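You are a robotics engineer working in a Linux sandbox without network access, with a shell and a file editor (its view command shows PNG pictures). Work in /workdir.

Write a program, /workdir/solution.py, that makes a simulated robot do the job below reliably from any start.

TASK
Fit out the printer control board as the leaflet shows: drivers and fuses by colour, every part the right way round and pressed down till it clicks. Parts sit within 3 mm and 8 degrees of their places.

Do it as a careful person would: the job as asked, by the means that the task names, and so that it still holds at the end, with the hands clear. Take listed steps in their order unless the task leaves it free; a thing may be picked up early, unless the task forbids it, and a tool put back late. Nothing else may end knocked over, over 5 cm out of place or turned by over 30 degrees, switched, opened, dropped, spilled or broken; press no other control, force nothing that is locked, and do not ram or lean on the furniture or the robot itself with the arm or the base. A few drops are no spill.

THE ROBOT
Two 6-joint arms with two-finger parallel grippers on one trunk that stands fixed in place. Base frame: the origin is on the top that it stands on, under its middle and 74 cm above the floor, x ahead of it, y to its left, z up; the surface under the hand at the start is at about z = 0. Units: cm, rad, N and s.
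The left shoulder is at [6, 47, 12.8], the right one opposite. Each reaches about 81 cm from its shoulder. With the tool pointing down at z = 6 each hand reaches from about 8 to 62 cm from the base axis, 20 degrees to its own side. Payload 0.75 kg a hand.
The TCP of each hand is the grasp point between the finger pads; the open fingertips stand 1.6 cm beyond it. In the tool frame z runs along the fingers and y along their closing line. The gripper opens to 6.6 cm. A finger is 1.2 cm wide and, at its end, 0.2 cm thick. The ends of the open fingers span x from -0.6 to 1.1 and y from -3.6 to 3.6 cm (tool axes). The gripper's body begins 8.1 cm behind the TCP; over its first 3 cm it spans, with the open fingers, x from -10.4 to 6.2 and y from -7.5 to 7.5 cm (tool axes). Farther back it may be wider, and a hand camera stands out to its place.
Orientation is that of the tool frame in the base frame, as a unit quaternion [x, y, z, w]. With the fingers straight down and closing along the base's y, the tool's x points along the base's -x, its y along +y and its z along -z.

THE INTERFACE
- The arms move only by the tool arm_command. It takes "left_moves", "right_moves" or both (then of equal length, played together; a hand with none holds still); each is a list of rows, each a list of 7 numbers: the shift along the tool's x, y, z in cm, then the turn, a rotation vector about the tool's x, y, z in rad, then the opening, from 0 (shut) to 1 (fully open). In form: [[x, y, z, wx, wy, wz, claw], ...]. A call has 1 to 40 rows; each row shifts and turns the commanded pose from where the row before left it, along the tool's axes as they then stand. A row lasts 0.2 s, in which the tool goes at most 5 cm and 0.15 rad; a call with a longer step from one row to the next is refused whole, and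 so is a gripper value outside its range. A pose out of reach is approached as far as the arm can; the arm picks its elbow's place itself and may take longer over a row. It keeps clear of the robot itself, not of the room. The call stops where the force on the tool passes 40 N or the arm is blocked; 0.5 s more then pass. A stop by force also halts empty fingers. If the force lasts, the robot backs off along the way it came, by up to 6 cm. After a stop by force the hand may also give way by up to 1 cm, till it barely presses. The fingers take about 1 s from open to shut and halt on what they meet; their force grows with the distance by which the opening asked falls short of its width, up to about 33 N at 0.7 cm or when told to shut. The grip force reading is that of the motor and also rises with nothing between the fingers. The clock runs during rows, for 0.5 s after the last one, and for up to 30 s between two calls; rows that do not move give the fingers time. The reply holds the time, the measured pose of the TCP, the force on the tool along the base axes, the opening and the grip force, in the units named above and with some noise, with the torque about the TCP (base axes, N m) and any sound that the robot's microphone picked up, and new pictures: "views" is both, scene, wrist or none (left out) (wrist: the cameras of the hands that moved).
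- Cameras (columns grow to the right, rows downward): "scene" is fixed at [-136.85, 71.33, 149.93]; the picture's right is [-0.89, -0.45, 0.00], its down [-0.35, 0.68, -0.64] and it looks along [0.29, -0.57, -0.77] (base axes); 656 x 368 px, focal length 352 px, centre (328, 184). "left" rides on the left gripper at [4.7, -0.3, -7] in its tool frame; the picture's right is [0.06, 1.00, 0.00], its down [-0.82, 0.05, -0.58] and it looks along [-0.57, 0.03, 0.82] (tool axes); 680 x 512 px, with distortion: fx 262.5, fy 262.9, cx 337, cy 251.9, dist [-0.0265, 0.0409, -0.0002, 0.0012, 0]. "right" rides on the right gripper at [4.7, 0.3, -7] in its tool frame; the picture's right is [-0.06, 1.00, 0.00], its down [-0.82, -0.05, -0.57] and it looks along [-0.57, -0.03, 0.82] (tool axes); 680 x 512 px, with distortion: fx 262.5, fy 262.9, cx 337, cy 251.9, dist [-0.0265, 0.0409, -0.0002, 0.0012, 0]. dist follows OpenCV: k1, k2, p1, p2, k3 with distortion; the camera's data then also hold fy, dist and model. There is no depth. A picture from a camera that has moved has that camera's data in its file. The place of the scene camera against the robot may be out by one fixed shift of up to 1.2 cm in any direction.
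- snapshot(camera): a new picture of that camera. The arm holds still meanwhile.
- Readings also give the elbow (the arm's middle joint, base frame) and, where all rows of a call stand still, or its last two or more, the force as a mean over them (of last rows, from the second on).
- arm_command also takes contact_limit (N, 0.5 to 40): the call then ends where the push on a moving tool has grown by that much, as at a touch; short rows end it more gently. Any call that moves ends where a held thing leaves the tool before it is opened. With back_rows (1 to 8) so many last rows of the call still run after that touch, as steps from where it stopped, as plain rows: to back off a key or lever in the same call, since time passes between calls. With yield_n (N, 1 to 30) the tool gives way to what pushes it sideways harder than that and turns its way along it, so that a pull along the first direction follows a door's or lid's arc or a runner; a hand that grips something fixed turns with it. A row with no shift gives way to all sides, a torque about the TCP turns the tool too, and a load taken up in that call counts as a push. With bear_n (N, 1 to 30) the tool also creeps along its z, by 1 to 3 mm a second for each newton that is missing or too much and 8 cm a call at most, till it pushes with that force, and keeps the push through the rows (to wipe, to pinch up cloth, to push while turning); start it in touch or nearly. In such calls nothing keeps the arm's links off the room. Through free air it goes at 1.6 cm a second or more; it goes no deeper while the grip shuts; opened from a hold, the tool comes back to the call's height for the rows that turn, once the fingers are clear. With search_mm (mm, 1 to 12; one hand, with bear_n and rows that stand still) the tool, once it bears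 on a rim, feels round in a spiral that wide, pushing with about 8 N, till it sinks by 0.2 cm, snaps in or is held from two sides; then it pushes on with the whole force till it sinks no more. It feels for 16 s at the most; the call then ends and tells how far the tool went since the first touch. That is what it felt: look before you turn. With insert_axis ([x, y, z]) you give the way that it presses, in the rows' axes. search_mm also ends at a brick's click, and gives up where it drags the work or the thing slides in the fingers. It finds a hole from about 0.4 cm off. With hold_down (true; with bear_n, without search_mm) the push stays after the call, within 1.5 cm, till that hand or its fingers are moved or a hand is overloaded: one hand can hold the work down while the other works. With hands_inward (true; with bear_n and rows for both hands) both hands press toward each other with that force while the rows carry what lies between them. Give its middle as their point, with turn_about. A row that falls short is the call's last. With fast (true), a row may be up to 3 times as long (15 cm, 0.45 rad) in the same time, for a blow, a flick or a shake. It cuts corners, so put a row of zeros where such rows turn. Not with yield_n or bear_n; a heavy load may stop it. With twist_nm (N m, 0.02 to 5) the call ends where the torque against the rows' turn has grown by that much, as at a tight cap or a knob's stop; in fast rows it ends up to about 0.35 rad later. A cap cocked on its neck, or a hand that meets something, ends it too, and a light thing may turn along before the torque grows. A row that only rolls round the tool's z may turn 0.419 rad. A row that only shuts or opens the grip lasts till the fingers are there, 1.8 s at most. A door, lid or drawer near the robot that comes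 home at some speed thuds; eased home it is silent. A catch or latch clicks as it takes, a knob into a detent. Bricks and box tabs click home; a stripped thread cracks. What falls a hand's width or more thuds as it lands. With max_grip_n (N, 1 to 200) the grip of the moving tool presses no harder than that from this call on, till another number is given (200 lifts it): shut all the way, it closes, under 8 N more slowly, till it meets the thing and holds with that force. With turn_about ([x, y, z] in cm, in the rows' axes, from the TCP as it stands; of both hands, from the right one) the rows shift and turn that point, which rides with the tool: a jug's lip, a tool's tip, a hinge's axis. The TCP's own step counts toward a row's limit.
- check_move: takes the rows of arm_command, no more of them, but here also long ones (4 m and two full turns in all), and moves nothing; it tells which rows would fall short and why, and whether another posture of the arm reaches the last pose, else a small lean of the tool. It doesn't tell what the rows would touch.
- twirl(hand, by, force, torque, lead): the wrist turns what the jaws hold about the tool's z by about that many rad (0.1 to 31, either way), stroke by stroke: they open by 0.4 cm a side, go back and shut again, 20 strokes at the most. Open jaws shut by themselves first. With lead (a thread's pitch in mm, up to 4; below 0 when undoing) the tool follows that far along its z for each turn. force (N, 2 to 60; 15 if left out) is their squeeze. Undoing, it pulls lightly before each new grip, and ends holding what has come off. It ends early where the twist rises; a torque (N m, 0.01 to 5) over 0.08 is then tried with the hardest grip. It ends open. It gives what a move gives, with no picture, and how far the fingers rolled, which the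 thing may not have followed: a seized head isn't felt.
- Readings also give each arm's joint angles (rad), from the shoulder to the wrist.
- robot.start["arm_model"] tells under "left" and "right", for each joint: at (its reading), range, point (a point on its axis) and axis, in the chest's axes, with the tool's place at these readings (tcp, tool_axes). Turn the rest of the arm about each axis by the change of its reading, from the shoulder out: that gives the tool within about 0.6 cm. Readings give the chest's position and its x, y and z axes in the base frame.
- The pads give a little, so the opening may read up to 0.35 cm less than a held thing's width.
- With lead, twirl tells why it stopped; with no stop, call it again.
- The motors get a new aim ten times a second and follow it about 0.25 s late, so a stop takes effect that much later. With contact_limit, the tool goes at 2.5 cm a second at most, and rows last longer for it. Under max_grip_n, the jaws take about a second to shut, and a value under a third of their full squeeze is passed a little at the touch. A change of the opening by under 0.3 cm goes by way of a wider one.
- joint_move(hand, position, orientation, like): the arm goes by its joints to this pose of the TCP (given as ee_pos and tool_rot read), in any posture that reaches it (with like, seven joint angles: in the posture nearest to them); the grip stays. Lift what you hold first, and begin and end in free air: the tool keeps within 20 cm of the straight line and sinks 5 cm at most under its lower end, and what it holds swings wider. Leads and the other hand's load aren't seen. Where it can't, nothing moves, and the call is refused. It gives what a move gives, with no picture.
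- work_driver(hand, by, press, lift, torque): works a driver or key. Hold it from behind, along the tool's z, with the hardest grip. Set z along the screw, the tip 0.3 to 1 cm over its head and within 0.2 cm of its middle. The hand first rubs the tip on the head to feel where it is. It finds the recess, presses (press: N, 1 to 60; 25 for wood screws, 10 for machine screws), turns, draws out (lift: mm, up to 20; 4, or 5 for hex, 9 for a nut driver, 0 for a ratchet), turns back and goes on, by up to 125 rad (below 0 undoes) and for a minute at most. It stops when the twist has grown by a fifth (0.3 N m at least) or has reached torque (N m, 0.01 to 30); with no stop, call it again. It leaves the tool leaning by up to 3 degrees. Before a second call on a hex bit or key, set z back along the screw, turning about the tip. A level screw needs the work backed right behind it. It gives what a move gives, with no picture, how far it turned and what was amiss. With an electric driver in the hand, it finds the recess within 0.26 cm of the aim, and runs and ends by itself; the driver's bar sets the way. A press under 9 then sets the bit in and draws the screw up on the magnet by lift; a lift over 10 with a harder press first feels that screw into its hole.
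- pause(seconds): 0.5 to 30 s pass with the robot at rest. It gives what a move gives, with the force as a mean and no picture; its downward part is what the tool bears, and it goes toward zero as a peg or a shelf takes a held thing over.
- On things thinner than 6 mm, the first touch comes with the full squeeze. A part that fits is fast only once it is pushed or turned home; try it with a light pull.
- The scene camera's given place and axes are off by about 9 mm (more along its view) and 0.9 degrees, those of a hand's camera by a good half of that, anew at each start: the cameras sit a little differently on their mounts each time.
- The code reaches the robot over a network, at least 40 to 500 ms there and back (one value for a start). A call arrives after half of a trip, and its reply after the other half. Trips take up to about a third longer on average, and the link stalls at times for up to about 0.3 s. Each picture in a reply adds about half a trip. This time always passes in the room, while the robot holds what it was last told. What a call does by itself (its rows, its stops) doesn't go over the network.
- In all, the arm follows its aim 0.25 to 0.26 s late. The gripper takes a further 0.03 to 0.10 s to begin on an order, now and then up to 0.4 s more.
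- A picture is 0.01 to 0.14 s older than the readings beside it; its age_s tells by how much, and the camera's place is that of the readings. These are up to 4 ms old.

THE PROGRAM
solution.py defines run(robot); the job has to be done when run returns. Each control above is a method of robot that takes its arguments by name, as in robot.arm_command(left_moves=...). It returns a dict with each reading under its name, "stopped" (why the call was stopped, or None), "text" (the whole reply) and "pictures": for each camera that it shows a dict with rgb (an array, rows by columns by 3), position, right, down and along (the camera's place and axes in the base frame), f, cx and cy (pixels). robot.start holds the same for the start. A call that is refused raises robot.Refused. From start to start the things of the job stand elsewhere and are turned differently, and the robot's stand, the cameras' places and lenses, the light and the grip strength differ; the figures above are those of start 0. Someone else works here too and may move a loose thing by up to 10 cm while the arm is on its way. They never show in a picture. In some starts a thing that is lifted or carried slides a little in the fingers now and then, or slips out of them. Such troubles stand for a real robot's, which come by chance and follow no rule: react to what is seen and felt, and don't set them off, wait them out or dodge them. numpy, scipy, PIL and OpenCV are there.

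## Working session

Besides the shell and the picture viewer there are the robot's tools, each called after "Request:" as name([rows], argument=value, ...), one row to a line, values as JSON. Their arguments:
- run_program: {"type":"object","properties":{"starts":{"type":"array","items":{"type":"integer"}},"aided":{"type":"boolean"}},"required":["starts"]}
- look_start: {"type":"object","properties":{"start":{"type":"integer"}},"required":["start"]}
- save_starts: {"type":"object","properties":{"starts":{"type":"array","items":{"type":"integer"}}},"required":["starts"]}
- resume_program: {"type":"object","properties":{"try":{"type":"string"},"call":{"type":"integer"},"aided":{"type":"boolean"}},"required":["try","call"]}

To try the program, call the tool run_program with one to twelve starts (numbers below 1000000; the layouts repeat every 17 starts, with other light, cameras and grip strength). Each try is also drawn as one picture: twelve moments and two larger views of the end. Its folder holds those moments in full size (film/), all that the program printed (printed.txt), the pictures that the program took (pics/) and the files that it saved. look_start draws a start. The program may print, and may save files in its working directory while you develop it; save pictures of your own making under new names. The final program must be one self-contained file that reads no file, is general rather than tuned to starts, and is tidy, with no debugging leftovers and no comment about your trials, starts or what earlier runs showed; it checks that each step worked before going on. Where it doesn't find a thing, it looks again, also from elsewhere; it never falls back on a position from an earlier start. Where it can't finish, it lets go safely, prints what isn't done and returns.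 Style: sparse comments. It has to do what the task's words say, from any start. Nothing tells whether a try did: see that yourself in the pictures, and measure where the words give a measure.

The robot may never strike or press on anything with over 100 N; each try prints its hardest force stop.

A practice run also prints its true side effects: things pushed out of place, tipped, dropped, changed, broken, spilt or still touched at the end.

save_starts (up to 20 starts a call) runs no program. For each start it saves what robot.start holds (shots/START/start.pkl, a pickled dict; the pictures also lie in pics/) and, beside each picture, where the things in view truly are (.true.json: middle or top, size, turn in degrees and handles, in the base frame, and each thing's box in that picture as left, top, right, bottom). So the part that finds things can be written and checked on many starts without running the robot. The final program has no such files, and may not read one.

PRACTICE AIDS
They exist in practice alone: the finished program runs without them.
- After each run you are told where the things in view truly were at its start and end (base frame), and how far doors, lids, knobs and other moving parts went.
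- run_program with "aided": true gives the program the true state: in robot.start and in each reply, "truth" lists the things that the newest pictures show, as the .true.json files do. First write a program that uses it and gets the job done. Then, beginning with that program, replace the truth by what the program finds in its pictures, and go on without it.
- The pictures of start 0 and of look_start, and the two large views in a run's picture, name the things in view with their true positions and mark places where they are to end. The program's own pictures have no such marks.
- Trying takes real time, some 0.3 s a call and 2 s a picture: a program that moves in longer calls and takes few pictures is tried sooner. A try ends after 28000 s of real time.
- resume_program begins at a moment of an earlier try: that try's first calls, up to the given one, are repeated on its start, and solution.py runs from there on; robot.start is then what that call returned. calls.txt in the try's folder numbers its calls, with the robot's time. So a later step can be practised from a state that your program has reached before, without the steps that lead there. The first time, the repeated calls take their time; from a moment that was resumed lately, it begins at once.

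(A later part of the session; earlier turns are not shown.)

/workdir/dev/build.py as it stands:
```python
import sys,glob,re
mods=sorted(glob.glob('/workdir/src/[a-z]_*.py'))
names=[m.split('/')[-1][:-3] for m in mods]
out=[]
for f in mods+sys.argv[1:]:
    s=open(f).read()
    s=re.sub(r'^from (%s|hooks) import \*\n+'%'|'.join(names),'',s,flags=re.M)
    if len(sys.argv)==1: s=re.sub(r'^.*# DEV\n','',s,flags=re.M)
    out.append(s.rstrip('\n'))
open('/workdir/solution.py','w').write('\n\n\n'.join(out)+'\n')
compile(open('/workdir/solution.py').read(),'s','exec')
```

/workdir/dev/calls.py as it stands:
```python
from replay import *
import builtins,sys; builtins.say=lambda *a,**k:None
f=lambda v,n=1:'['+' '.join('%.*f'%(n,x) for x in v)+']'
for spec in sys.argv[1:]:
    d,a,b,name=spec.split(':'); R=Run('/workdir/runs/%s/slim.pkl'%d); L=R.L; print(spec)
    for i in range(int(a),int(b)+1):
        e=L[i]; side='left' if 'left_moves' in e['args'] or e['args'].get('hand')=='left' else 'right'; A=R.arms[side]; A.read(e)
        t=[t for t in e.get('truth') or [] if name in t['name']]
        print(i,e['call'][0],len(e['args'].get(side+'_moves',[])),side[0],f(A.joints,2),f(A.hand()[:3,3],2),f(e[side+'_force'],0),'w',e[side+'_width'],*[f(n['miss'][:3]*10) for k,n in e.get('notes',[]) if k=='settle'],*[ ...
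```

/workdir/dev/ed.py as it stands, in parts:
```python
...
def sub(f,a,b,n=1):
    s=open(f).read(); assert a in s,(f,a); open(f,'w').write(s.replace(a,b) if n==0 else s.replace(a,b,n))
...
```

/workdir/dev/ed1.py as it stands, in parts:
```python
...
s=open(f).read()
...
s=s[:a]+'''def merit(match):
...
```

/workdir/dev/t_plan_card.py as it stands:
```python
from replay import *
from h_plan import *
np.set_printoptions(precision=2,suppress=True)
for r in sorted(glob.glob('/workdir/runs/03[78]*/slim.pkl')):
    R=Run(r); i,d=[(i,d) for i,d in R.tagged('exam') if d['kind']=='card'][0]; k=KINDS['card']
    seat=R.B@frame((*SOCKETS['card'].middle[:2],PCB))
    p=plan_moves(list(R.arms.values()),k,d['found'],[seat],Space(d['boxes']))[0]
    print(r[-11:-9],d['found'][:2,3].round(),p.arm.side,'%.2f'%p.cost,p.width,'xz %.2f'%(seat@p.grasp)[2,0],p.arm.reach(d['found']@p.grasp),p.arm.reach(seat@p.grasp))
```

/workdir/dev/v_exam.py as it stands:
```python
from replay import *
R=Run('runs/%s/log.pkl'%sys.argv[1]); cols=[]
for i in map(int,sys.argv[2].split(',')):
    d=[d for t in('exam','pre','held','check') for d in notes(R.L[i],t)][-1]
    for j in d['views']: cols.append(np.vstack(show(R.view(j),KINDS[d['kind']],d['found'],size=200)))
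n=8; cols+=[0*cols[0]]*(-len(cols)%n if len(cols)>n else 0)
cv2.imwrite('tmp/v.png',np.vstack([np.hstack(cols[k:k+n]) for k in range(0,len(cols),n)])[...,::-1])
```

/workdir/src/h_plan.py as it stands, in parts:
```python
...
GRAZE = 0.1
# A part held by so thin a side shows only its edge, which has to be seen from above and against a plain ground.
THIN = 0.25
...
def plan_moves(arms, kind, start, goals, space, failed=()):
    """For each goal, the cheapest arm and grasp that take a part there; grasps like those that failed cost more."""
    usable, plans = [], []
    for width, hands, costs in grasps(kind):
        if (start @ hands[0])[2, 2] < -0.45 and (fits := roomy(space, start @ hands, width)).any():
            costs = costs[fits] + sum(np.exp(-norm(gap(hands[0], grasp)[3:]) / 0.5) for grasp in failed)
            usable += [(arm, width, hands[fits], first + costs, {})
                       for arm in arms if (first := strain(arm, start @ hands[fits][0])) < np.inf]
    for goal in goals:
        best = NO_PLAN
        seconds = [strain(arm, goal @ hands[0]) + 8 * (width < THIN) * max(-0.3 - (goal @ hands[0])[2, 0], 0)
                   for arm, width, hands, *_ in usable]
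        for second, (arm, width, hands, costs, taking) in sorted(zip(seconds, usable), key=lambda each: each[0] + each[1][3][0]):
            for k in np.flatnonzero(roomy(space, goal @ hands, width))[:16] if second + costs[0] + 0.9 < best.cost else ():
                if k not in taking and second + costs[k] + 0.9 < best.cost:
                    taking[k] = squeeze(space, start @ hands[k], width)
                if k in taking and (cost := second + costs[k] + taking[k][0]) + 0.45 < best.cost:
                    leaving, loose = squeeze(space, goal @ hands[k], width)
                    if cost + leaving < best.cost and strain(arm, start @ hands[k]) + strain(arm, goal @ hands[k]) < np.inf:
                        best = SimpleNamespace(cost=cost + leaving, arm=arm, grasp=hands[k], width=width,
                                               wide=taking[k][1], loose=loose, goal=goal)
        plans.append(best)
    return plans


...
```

```bash
cd /workdir; for n in 85 89 91 88; do sed -n '/done stick/,$p' runs/040_start$n/out.txt | grep -v -E "holder|stock" | sed "s/^/$n:/" | cut -c1-125 | head -52; done
```

```text
85:504 done stick
85:506 exam card fit 0.23 a 0.96 d [0.9 0.6 -0.4] 1 lead 1.48 B 2.63 at [27.1 16.8 2.2] t1 err [5.4 0.2 -0.4] T0 y-0
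85:506 plan card left 4.48 tip [2.1 0.0 22.2] dir [0.5 0.0 -0.9] w 0.20 1.30
85:509 pre card fit -0.51 a 0.45 d [-0.0 -1.8 -0.2] 0 err [5.4 -1.6 -0.7] T0 y0
85:509 TROUBLE card it has moved
85:512 exam card fit 0.25 a 0.95 d [0.1 0.2 -0.0] 0 lead 2.59 B 2.67 at [27.1 16.8 2.2] t1 err [5.5 0.4 -0.5] T0 y0
85:512 plan card left 4.48 tip [2.1 0.0 22.2] dir [0.5 0.0 -0.9] w 0.20 1.30
85:515 pre card fit -0.49 a 0.49 d [-0.0 -2.3 -0.2] 0 err [5.4 -2.0 -0.6] T0 y0
85:518 grip card miss 0.06 width -0.09 off [-0.2 0.1 -0.3]
85:520 held card fit -0.44 a 0.73 d [0.5 5.2 -0.2] 0 err [6.3 4.6 0.1] T0 y-0
85:525 held card fit 0.78 a 0.84 d [-0.3 4.6 0.1] 0 err [4.4 10.6 -1.8] T0 y0
85:526 hover card board [-0.8 0.9 -0.1]
85:527 poise card miss [1.4 -2.1 -2.9 0.0]
85:528 poise card miss [0.6 -0.0 -3.0 -0.0]
85:529 down card miss [-1.2 2.5 -9.5 0.0]
85:534 held card fit 0.89 a 0.89 d [-0.6 4.2 0.1] 0 err [3.5 15.7 -1.3] T1 y0
85:535 hover card board [-0.6 0.7 -0.4]
85:536 poise card miss [-0.0 -1.1 -4.7 0.2]
85:537 poise card miss [-0.1 -0.1 -2.4 0.1]
85:538 down card miss [-1.1 1.1 -9.8 -0.1]
85:539 press 11 0.23 [0.2 -0.4] [-0.8 2.7 10.0] False
85:540 press 17 0.31 [0.5 -0.6] [-1.6 4.7 15.8] False
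85:541 press 23 0.45 [1.0 -1.3] [-5.7 10.9 19.8] False
85:541 pressed card miss [0.0 -0.3 -9.4 -0.1] click False
85:546 held card fit 0.62 a 0.89 d [-0.0 -0.0 -0.0] 0 err [3.7 15.6 -1.5] T1 y-0
85:547 hover card board [-0.3 0.5 -0.1]
85:548 poise card miss [0.9 -2.4 -1.9 0.2]
85:549 poise card miss [-0.5 -0.1 -2.5 -0.2]
85:550 down card miss [-0.6 1.3 -9.9 -0.3]
85:551 press 11 0.57 [0.3 -0.9] [4.0 -8.4 10.3] False
85:552 press 17 0.55 [0.8 -1.9] [-6.2 16.0 13.8] False
85:553 press 23 0.62 [0.8 -1.9] [8.0 -16.1 24.5] False
85:553 pressed card miss [0.2 -0.6 -9.3 -0.2] click False
85:554 TROUBLE card it did not go in
85:564 exam card fit 1.52 a 0.99 d [8.2 -20.9 -14.7] 90 lead 7.08 B 2.99 at [19.1 -2.2 0.0] t90 err [5.5 -0.0 -0.8] T90 y-0
85:564 exam card fit 1.52 a 0.99 d [0.0 0.0 0.0] 0 lead 5.32 B 2.99 at [19.1 -2.2 0.0] t90 err [5.5 -0.0 -0.8] T90 y-0
85:564 stage card right 5.64 tip [0.0 -0.1 18.6] dir [0.0 1.0 -0.3] w 2.36 3.46 onward 8.36
85:568 pre card fit 0.21 a 0.57 d [-1.4 0.7 -0.0] 0 err [4.1 0.7 -0.8] T90 y-0
85:570 grip card miss 0.19 width -0.08 off [0.1 0.7 2.3]
85:571 held card fit -0.14 a 0.96 d [-0.3 -0.2 -0.2] 0 err [3.7 0.5 -1.1] T90 y0
85:580 exam card fit 0.42 a 0.72 d [0.6 0.2 1.3] 1 lead 2.84 B 1.92 at [8.5 -2.2 0.2] t90 err [3.6 0.4 0.5] T90 y0
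85:580 plan card right 8.42 tip [0.0 -2.9 23.9] dir [0.0 0.6 -0.8] w 2.36 3.46
85:583 pre card fit 0.92 a 0.96 d [-0.7 0.1 0.0] 1 err [2.9 0.5 0.5] T90 y-0
85:585 grip card miss 0.09 width -0.09 off [0.3 0.7 0.7]
85:586 held card fit 0.41 a 0.84 d [0.4 -0.0 0.1] 0 err [3.5 0.4 1.0] T90 y-0
85:589 held card fit 0.34 a 0.92 d [0.1 -0.3 -0.6] 0 err [4.4 1.1 -0.6] T1 y0
85:589 hover card board [-0.8 1.4 -0.3]
85:590 poise card miss [-0.9 2.5 -5.7 0.2]
85:591 poise card miss [-0.1 -1.2 -3.3 0.2]
85:592 poise card miss [0.8 -0.1 -2.3 -0.2]
85:593 poise card miss [-0.1 1.3 -2.6 0.1]
85:594 down card miss [-0.3 -0.1 -6.6 0.1]
89:408 done stick
89:410 exam card fit 0.46 a 0.98 d [1.4 3.0 -0.0] 1 lead 2.76 B 3.04 at [26.4 18.6 2.2] t1 err [4.2 -0.6 -0.1] T0 y0
89:410 plan card left 3.44 tip [3.1 0.0 21.5] dir [0.4 0.0 -0.9] w 0.20 1.30
89:413 pre card fit -0.59 a 0.67 d [0.2 -0.6 0.1] 2 err [4.4 -1.2 -0.0] T0 y2
89:416 grip card miss 0.12 width -0.13 off [0.5 1.1 -0.5]
89:418 held card fit -0.48 a 0.49 d [-0.2 -0.4 -0.1] 0 err [4.3 -1.5 -0.2] T0 y0
89:423 held card fit 0.44 a 0.73 d [0.6 6.3 -0.0] 0 err [2.3 6.4 -3.2] T1 y-1
89:424 hover card board [0.2 0.4 -2.2]
89:425 poise card miss [1.1 -1.6 -4.6 0.1]
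89:426 poise card miss [-0.1 -1.1 -2.0 -0.0]
89:427 poise card miss [-0.0 0.2 -2.1 -0.2]
89:428 down card miss [0.0 1.0 -9.9 0.2]
89:429 press 11 0.29 [0.1 -0.3] [3.3 -7.3 11.5] False
89:430 press 17 0.60 [0.4 -1.1] [-5.3 8.9 14.4] False
89:431 press 23 0.63 [0.1 -1.6] [3.9 -7.0 23.3] False
89:431 pressed card miss [0.3 -0.6 -9.3 0.2] click False
89:436 held card fit 0.86 a 0.80 d [0.2 5.0 0.1] 0 err [2.7 11.2 -3.9] T1 y-1
89:437 hover card board [0.2 0.9 -1.8]
89:438 poise card miss [1.1 -2.3 -3.6 -0.0]
89:439 poise card miss [0.1 -0.0 -4.0 -0.2]
89:440 poise card miss [-0.5 0.1 -2.4 0.1]
89:441 down card miss [-0.3 0.8 -9.8 0.0]
89:442 press 11 0.41 [-0.0 -0.2] [4.2 -8.6 13.7] False
89:443 press 17 0.40 [0.1 -0.5] [1.0 -2.7 17.0] False
89:444 press 23 0.48 [-0.4 -0.7] [3.0 -5.1 21.4] False
89:444 pressed card miss [-0.6 0.1 -9.3 -0.1] click False
89:449 held card fit 0.64 a 0.77 d [0.3 0.6 -0.0] 0 err [2.6 11.9 -3.1] T1 y0
89:450 hover card board [0.4 0.9 -1.8]
89:451 poise card miss [1.7 -1.8 -3.5 0.3]
89:452 poise card miss [-0.6 0.4 -1.7 -0.2]
89:453 poise card miss [0.9 -1.7 -1.6 -0.1]
89:454 poise card miss [-0.9 1.1 -2.8 -0.0]
89:455 down card miss [-0.5 1.0 -9.8 0.1]
89:456 press 11 0.26 [-0.2 -0.2] [6.1 -13.1 13.2] False
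89:457 press 17 0.56 [0.1 -0.6] [6.0 -13.6 18.6] False
89:458 press 23 0.67 [0.2 -0.8] [3.2 -6.3 22.2] False
89:458 pressed card miss [-0.2 0.2 -9.1 0.1] click False
89:459 TROUBLE card it did not go in
89:469 exam card fit 1.65 a 0.99 d [6.6 -17.0 -15.5] 90 lead 5.84 B 2.99 at [18.6 -1.8 -0.0] t91 err [3.3 0.4 -1.2] T90 y0
89:469 exam card fit 1.67 a 0.99 d [-0.1 -0.0 0.1] 0 lead 5.85 B 2.99 at [18.6 -1.8 -0.0] t91 err [3.3 0.4 -1.1] T90 y0
89:469 stage card right 4.18 tip [0.0 1.0 15.9] dir [0.0 1.0 -0.0] w 2.36 3.46 onward 8.42
89:473 pre card fit 0.50 a 0.97 d [-1.9 -0.2 -0.8] 1 err [1.3 0.2 -1.9] T90 y-0
89:475 grip card miss 0.07 width -0.04 off [-0.3 -0.1 1.0]
89:476 held card fit 0.26 a 0.93 d [0.3 0.1 -0.7] 1 err [1.3 -0.7 -2.3] T90 y-0
89:485 exam card fit 1.16 a 0.82 d [-0.7 -0.7 1.2] 1 lead 8.42 B 2.82 at [39.7 -10.1 0.1] t89 err [1.2 -1.3 -0.1] T90 y-0
89:485 plan card right 7.66 tip [0.0 -2.3 23.1] dir [0.0 0.6 -0.8] w 2.36 3.46
89:488 pre card fit 1.11 a 0.97 d [0.2 -0.8 0.7] 0 err [1.4 -2.1 0.6] T90 y-0
89:490 grip card miss 0.12 width -0.07 off [1.5 -1.5 0.9]
89:491 held card fit 0.58 a 0.94 d [-0.1 -0.6 -0.2] 0 err [2.1 -2.9 -0.1] T90 y-1
89:494 held card fit 0.04 a 0.91 d [-0.2 -0.2 -0.2] 1 err [0.6 -1.9 0.6] T1 y-0
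89:494 hover card board [-0.7 -0.1 -0.6]
89:495 poise card miss [-0.8 1.9 -4.9 0.0]
91:430 done stick
91:432 exam card fit 0.24 a 0.95 d [0.8 -0.4 -0.6] 1 lead 1.21 B 2.65 at [26.6 14.9 2.1] t1 err [0.8 2.3 -0.7] T0 y0
91:432 plan card right 4.21 tip [-3.1 0.0 21.5] dir [-0.4 0.0 -0.9] w 0.20 1.30
91:436 pre card fit -0.14 a 0.87 d [0.4 1.5 -0.2] 0 err [1.2 3.8 -0.9] T0 y0
91:439 grip card miss 0.14 width -0.09 off [-0.2 -1.3 -2.7]
91:441 held card fit -0.17 a 0.75 d [-0.1 -4.7 0.0] 0 err [-0.5 -3.0 -1.4] T1 y0
91:446 held card fit 0.68 a 0.75 d [0.1 -0.8 -0.0] 0 err [1.2 -3.7 -2.0] T0 y0
91:447 hover card board [-0.6 0.9 0.1]
91:448 poise card miss [0.8 0.3 -5.3 -0.0]
91:449 poise card miss [1.5 0.0 -1.5 -0.3]
91:450 poise card miss [0.1 0.5 -0.9 0.0]
91:451 down card miss [-0.7 -1.4 -9.0 0.1]
91:452 press 11 0.18 [-0.4 -0.4] [0.0 -0.4 10.2] False
91:453 press 17 0.23 [-0.1 -0.3] [-0.2 -0.9 15.4] False
91:454 press 23 0.32 [-0.0 -0.3] [1.4 0.9 24.2] False
91:454 pressed card miss [-0.8 -1.8 -8.7 0.1] click False
91:459 held card fit 0.80 a 0.77 d [0.1 -1.2 -0.0] 0 err [1.7 -4.3 -2.5] T1 y0
91:460 hover card board [-0.5 0.7 -0.1]
91:461 poise card miss [2.0 1.2 -4.1 -0.2]
91:462 poise card miss [0.5 0.1 -2.6 0.3]
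91:463 down card miss [0.2 -0.5 -9.4 0.2]
91:464 press 11 0.03 [-0.3 -0.4] [4.7 3.2 12.1] False
91:465 press 17 0.05 [-0.1 -0.1] [1.9 2.5 13.3] False
91:466 press 23 0.17 [0.2 0.0] [1.3 1.9 20.2] False
91:466 pressed card miss [0.5 -0.5 -9.2 0.3] click False
91:471 held card fit 0.81 a 0.78 d [0.1 -1.2 0.0] 0 err [1.3 -5.8 -2.5] T1 y0
91:472 hover card board [-0.7 1.0 -0.1]
91:473 poise card miss [1.0 1.0 -5.6 0.2]
91:474 poise card miss [1.1 1.2 -2.9 -0.2]
91:475 poise card miss [-0.2 -0.9 -2.3 0.1]
91:476 poise card miss [0.2 -0.7 -1.4 -0.1]
91:477 down card miss [0.5 -0.1 -9.0 0.3]
91:478 press 11 0.11 [-0.2 -0.1] [-0.6 -0.8 9.6] False
91:479 press 17 0.05 [0.1 -0.1] [2.5 1.6 14.9] False
91:480 press 23 0.16 [0.0 0.2] [1.4 1.2 19.2] False
91:480 pressed card miss [0.6 0.0 -8.8 0.5] click False
91:481 TROUBLE card it did not go in
91:491 exam card fit 1.09 a 0.97 d [-5.3 7.9 1.6] 2 lead 2.82 B 2.97 at [17.4 0.9 1.6] t0 err [-0.3 3.5 0.0] T0 y-0
91:491 exam card fit 1.09 a 0.97 d [-0.0 0.0 0.0] 0 lead 2.83 B 2.97 at [17.4 0.9 1.6] t0 err [-0.3 3.5 0.0] T0 y-0
91:491 plan card right 2.18 tip [0.0 0.0 21.1] dir [0.0 0.0 -1.0] w 0.20 1.30
91:494 pre card fit 1.03 a 0.86 d [0.7 0.0 0.4] 0 err [0.4 3.5 0.4] T0 y-0
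91:497 grip card miss 0.07 width -0.10 off [-0.3 -0.2 -0.3]
91:499 held card fit 1.01 a 0.79 d [-0.1 0.2 0.4] 0 err [0.7 2.9 0.8] T1 y-0
91:504 held card fit -0.04 a 0.80 d [0.0 -0.0 0.1] 0 err [0.9 3.8 0.1] T0 y0
91:505 hover card board [-0.4 0.4 0.4]
91:506 poise card miss [2.0 2.1 -5.0 -0.2]
91:507 poise card miss [1.1 0.6 -2.2 0.1]
91:508 poise card miss [-0.1 -1.4 -1.8 -0.0]
91:509 poise card miss [-0.1 0.2 -1.6 -0.1]
91:510 down card miss [-0.4 1.0 -8.1 0.1]
91:511 press 11 2.59 [0.2 1.0] [2.9 3.9 6.0] False
91:512 heard snap
88:571 done stick
88:573 exam card fit 0.63 a 0.97 d [0.8 -1.1 -0.4] 1 lead 2.53 B 3.32 at [21.9 13.4 2.2] t1 err [7.6 -3.3 -0.4] T0 y-0
88:573 plan card right 3.60 tip [-3.1 0.0 21.5] dir [-0.4 0.0 -0.9] w 0.20 1.30
88:577 pre card fit 0.07 a 0.87 d [1.0 0.8 -0.0] 4 err [8.5 -2.6 -0.5] T0 y-4
88:582 grip card miss 0.13 width -0.07 off [0.4 -0.7 -1.2]
88:584 held card fit -0.03 a 0.78 d [0.0 -2.7 -0.1] 0 err [7.9 -4.6 -1.1] T1 y-0
88:589 held card fit -1.34 a 0.66 d [0.2 1.8 -0.1] 0 err [6.3 -3.2 0.8] T1 y-0
88:590 hover card board [0.5 0.3 0.3]
88:591 poise card miss [1.8 0.3 -5.4 -0.2]
88:592 poise card miss [1.2 0.9 -3.9 -0.2]
88:593 poise card miss [0.9 -0.2 -1.4 -0.1]
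88:594 poise card miss [-0.8 1.0 -0.6 -0.1]
88:595 down card miss [-0.0 -0.2 -7.3 0.3]
88:596 press 11 1.83 [0.4 0.9] [1.3 1.5 4.0] False
88:597 press 17 4.98 [0.3 1.2] [3.2 6.3 7.5] False
88:598 heard snap
88:598 press 23 7.44 [0.2 1.3] [7.1 7.5 16.0] True
88:598 pressed card miss [0.3 1.2 0.2 0.3] click True
88:601 check card fit -2.15 a 0.66 d [1.0 1.2 -0.1] 5 err [6.7 -1.1 1.5] T0 y0
88:603 exam card fit 0.28 a 0.73 d [-15.3 -6.0 -1.3] 158 lead 0.86 B 1.62 at [22.8 -16.2 3.0] t119 err [-8.6 -7.1 0.1] T0 y-6
88:603 exam card fit 0.38 a 0.71 d [-1.5 -1.3 -0.0] 7 lead 0.83 B 1.75 at [22.7 -16.3 3.0] t125 err [-10.1 -8.4 0.1] T0 y-61
88:604 exam card fit -0.11 a 0.96 d [15.5 5.3 0.0] 155 lead 1.18 B 2.07 at [24.2 -15.8 3.0] t1 err [5.4 -3.1 0.1] T0 y-0
88:604 exam card fit -0.12 a 0.96 d [0.0 0.0 0.0] 0 lead 0.81 B 1.97 at [24.2 -15.8 3.0] t1 err [5.4 -3.1 0.2] T0 y-0
88:604 done card
```

```bash
cd /workdir; ./py dev/v_exam.py 040_start85 520,525; cp tmp/v.png tmp/v1.png; ./py dev/v_exam.py 040_start89 418,423; cp tmp/v.png tmp/v2.png; ./py dev/v_exam.py 040_start91 441,446; cp tmp/v.png tmp/v3.png;  ./py dev/v_exam.py 039_start74 68,73; ./py -c "
import cv2,numpy as np
a=[cv2.imread('/workdir/tmp/%s.png'%n) for n in ('v1','v2','v3','v')]
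cv2.imwrite('/workdir/tmp/v.png',np.hstack(a))
"; grep -h "held card" runs/040_start{83,84,86,87,90,92}/out.txt
```

```text
535 held card fit 0.82 a 0.83 d [0.0 -0.4 0.2] 0 err [0.3 0.1 -0.2] T0 y-1
540 held card fit 0.46 a 0.82 d [-0.0 0.1 -0.1] 0 err [-2.8 0.9 -0.6] T0 y-0
467 held card fit 0.46 a 0.78 d [0.1 -2.8 0.4] 0 err [-4.6 -3.1 0.3] T2 y1
472 held card fit 0.41 a 0.78 d [-0.1 0.5 0.3] 0 err [-6.1 1.3 -2.1] T1 y-0
568 held card fit 0.76 a 0.82 d [-0.0 -2.3 0.3] 0 err [-2.0 -3.3 -0.6] T0 y1
573 held card fit 0.46 a 0.82 d [0.0 0.6 0.3] 0 err [-3.9 -1.7 -1.6] T1 y0
537 held card fit 0.44 a 0.83 d [0.0 -1.6 0.3] 0 err [4.3 0.9 -0.3] T1 y0
542 held card fit 0.65 a 0.83 d [-0.0 0.2 0.1] 0 err [6.1 2.5 -0.6] T0 y1
589 held card fit 0.65 a 0.81 d [0.4 -3.2 0.7] 0 err [-2.2 0.7 -0.1] T1 y1
594 held card fit 0.37 a 0.82 d [-0.0 0.5 0.3] 0 err [2.7 3.0 -3.3] T1 y1
473 held card fit 0.78 a 0.84 d [-0.3 -0.9 0.7] 0 err [-0.6 -4.1 0.6] T0 y0
478 held card fit 0.47 a 0.84 d [-0.0 0.3 0.1] 0 err [-0.7 -2.6 -0.9] T0 y-0
```

View /workdir/tmp/v.png

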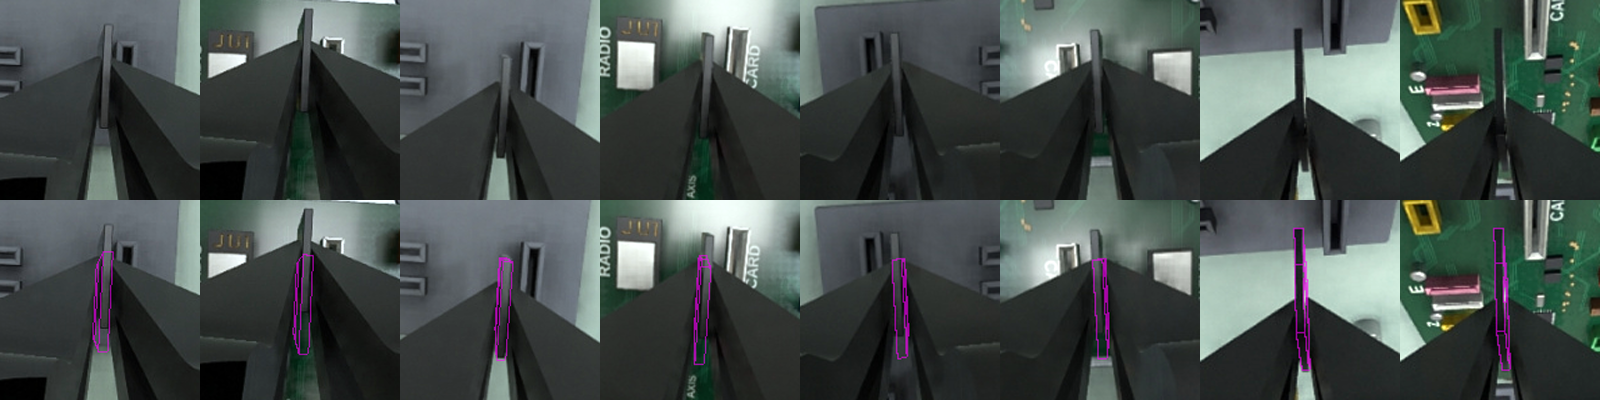

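```bash
cd /workdir; cat > tmp/e.py <<'E'
from ed import *
H='/workdir/src/h_plan.py'
sub(H,"8 * (width < THIN) * max(-0.3 - (goal @ hands[0])[2, 0], 0)","5 * (width < THIN) * max(abs((goal @ hands[0])[2, 0] + 0.15) - 0.15, 0)")
sub(H,"which has to be seen from above and against a plain ground.","which is best seen a little aslant, against a plain ground.")
E
./py tmp/e.py; ./py dev/t_plan_card.py | cut -c1-130; ./py dev/calls.py 040_start88:296:312:"brown fuse";  grep -E "^(29[4-9]|30[0-9]|31[0-2]) " runs/040_start88/out.txt | cut -c1-140
```

```text
63 [24. 23.] left 3.02 0.2 xz -0.26 [ 0.79 -0.02  2.3   0.25  0.85 -1.47] [ 1.27  0.83  0.9   0.    1.19 -0.33]
64 [ 8. 19.] left 3.02 0.2 xz -0.26 [ 1.54 -0.17  2.47 -0.08  0.6   0.46] [ 1.22  0.79  0.96  0.16  1.14 -0.38]
65 [12. 17.] left 3.07 0.2 xz -0.26 [ 1.45 -0.11  2.4  -0.19  0.56  0.51] [ 1.27  0.79  0.95  0.05  1.11 -0.33]
66 [26. 19.] left 3.39 0.2 xz -0.26 [ 0.83  0.05  2.2   0.31  0.73 -0.9 ] [ 1.14  0.88  0.78  0.15  1.24 -0.44]
67 [21. 19.] left 2.96 0.2 xz -0.26 [ 0.98 -0.05  2.33  0.29  0.63 -0.78] [ 1.24  0.77  0.98  0.14  1.11 -0.38]
68 [27. 17.] left 5.43 0.2 xz -0.50 [ 0.73  0.07  2.27  0.76  0.65 -1.47] [ 1.15  0.9   0.81  0.25  0.97 -0.47]
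69 [25. 23.] left 3.00 0.2 xz -0.26 [ 0.81 -0.05  2.34  0.26  0.66 -1.03] [ 1.26  0.8   0.94  0.07  1.13 -0.36]
70 [21. 19.] left 3.00 0.2 xz -0.26 [ 0.98 -0.03  2.31  0.27  0.67 -0.79] [ 1.24  0.79  0.94  0.11  1.16 -0.37]
71 [22. 13.] right 3.63 0.2 xz -0.26 [ 1.28  0.93  0.72  0.13  1.25 -0.29] [ 0.96  0.06  2.15  0.26  0.73 -0.74]
72 [26. 19.] left 3.57 0.2 xz -0.26 [ 0.84  0.06  2.2   0.28  0.73 -0.95] [ 1.15  0.91  0.73  0.11  1.28 -0.46]
73 [19. 20.] left 3.46 0.2 xz -0.26 [ 1.06 -0.1   2.41  0.17  0.58 -0.62] [ 1.19  0.88  0.79  0.07  1.18 -0.46]
74 [27. 15.] right 4.99 0.2 xz -0.38 [ 1.22  0.99  0.63  0.11  1.16 -0.33] [ 0.82  0.12  2.11  0.4   0.69 -1.05]
75 [13. 23.] left 3.06 0.2 xz -0.26 [ 1.16 -0.24  2.53  0.26  0.69 -0.99] [ 1.26  0.81  0.92  0.04  1.16 -0.35]
76 [22. 19.] left 3.07 0.2 xz -0.26 [ 0.97 -0.01  2.29  0.21  0.72 -0.78] [ 1.24  0.83  0.89  0.06  1.22 -0.35]
77 [21. 19.] left 3.01 0.2 xz -0.26 [ 1.   -0.04  2.33  0.27  0.63 -0.78] [ 1.25  0.79  0.95  0.1   1.12 -0.36]
78 [21. 18.] left 3.04 0.2 xz -0.26 [ 0.99 -0.03  2.3   0.24  0.67 -0.79] [ 1.25  0.81  0.92  0.07  1.17 -0.38]
79 [21. 18.] left 2.98 0.2 xz -0.26 [ 1.02 -0.01  2.29  0.25  0.66 -0.77] [ 1.25  0.8   0.95  0.09  1.13 -0.36]
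80 [24. 23.] left 3.02 0.2 xz -0.26 [ 0.79 -0.02  2.31  0.25  0.84 -1.46] [ 1.27  0.82  0.91 -0.    1.18 -0.32]
81 [ 8. 19.] left 3.01 0.2 xz -0.26 [ 1.54 -0.17  2.47 -0.09  0.6   0.47] [ 1.22  0.79  0.96  0.16  1.14 -0.38]
82 [12. 17.] left 3.05 0.2 xz -0.26 [ 1.45 -0.11  2.4  -0.18  0.57  0.5 ] [ 1.27  0.79  0.95  0.05  1.11 -0.33]
040_start88:296:312:brown fuse
296 a 6 l [0.75 0.65 1.54 1.00 0.93 1.30] [35.12 -0.02 0.54] [-8 9 8] w 2.96 [-0.3 -0.9 -2.6] ([34.5, 0.3, 0.3], 90, 70.0)  
297 a 2 l [0.75 0.65 1.54 0.99 0.93 1.31] [35.15 -0.04 0.53] [-5 9 8] w 3.06 [-0.6 -0.7 -2.5] ([34.5, 0.3, 0.3], 90, 70.0)  
298 a 2 l [0.76 0.65 1.54 0.97 0.92 1.33] [35.17 -0.04 0.52] [-2 8 8] w 3.13 [-0.9 -0.7 -2.4] ([34.5, 0.3, 0.3], 90, 70.0)  
299 a 2 l [0.76 0.64 1.54 0.96 0.90 1.34] [35.27 -0.13 0.54] [-0 7 8] w 3.13 [-1.8 0.3 -2.6] ([34.5, 0.3, 0.3], 90, 70.0)  
300 a 2 l [0.76 0.64 1.54 0.96 0.90 1.34] [35.24 -0.18 0.54] [-2 -0 1] w 1.79 ([34.6, 0.4, 0.3], 90, 126.0)  
301 a 6 l [0.76 0.60 1.53 0.92 0.94 1.39] [35.21 -0.18 3.03] [3 -3 -8] w 1.79 ([34.6, 0.3, 2.8], 90, -86.0)  
302 a 30 l [1.23 0.44 1.74 0.95 0.34 -1.19] [20.39 -9.06 5.14] [1 1 6] w 1.79 ([19.9, -8.7, 5.2], 1, -88.0)  
303 j 0 l [1.23 0.44 1.74 0.97 0.34 -1.21] [20.37 -9.03 5.09] [2 -7 -1] w 1.79 ([19.9, -8.7, 5.1], 1, -88.0)  
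304 a 5 l [1.23 0.46 1.75 1.04 0.32 -1.28] [20.52 -8.98 4.13] [1 -0 5] w 1.79 ([20.1, -8.6, 4.2], 1, -88.0)  
305 a 7 l [1.22 0.47 1.76 1.11 0.33 -1.36] [20.36 -8.97 3.65] [-1 -1 4] w 1.79 ([20.0, -8.6, 3.7], 1, -89.0)  
306 a 7 l [1.22 0.47 1.76 1.17 0.32 -1.42] [20.32 -9.15 3.46] [-2 3 1] w 1.79 ([19.9, -8.8, 3.4], 1, -89.0)  
307 a 7 l [1.22 0.48 1.76 1.19 0.32 -1.43] [20.23 -9.14 3.33] [-0 1 4] w 1.79 ([19.8, -8.8, 3.3], 0, -89.0)  
308 a 8 l [1.22 0.49 1.76 1.23 0.32 -1.48] [20.28 -9.11 2.45] [-1 3 4] w 1.79 ([19.9, -8.7, 2.4], 1, -89.0)  
309 a 4 l [1.22 0.49 1.76 1.23 0.31 -1.48] [20.28 -9.06 2.40] [1 -2 9] w 1.79 ([19.9, -8.7, 2.4], 1, -89.0)  
310 a 4 l [1.22 0.49 1.77 1.21 0.32 -1.46] [20.28 -8.87 2.23] [-1 2 15] w 1.79 ([19.9, -8.5, 2.3], 5, -89.0)  
311 a 4 l [1.22 0.50 1.77 1.24 0.32 -1.48] [20.31 -8.82 1.97] [-1 8 23] w 1.82 ([19.9, -8.5, 2.3], 14, -90.0)  
312 a 5 l [1.22 0.46 1.76 1.11 0.34 -1.36] [20.28 -8.67 3.56] [2 -6 -6] w 1.77 ([19.9, -8.4, 3.9], 14, -90.0)  
295 pre brown fuse fit 1.11 a 0.12 d [-0.7 -1.2 -0.7] 1 err [5.6 -4.6 -1.5] T90 y-174
300 grip brown fuse miss 0.29 width -0.09 off [1.5 -0.7 2.6]
301 held brown fuse fit 0.59 a 0.05 d [-0.1 0.4 -0.7] 0 err [5.9 -4.8 -1.9] T90 y40
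304 held brown fuse fit 0.56 a 0.33 d [-0.3 -0.1 0.2] 0 err [4.2 -8.1 -0.6] T1 y-2
304 hover brown fuse board [-2.0 -2.5 0.3]
305 poise brown fuse miss [-0.8 -1.9 -5.4 -0.0]
306 poise brown fuse miss [-0.3 -0.0 -3.6 -0.0]
307 poise brown fuse miss [0.6 -0.1 -2.3 -0.1]
308 down brown fuse miss [0.1 -0.4 0.1 0.0]
309 press 11 0.44 [-0.0 -0.5] [0.6 -1.9 8.7] False
310 press 17 2.13 [-0.0 -2.5] [-1.0 2.2 15.0] False
311 press 23 4.76 [-0.3 -2.9] [-1.4 8.0 23.0] False
311 pressed brown fuse miss [-0.2 -3.5 4.9 -0.4] click False
312 TROUBLE brown fuse it did not go in
```

```bash
cd /workdir && ./py dev/build.py && ./py dev/lint.py; wc solution.py; grep -n "DEV\|truth\|open(" solution.py | head
```

```text
unused {'run'}
attrs? {'update', 'append'}
lines 2242 longest 132
  2242  14882 119287 solution.py
```

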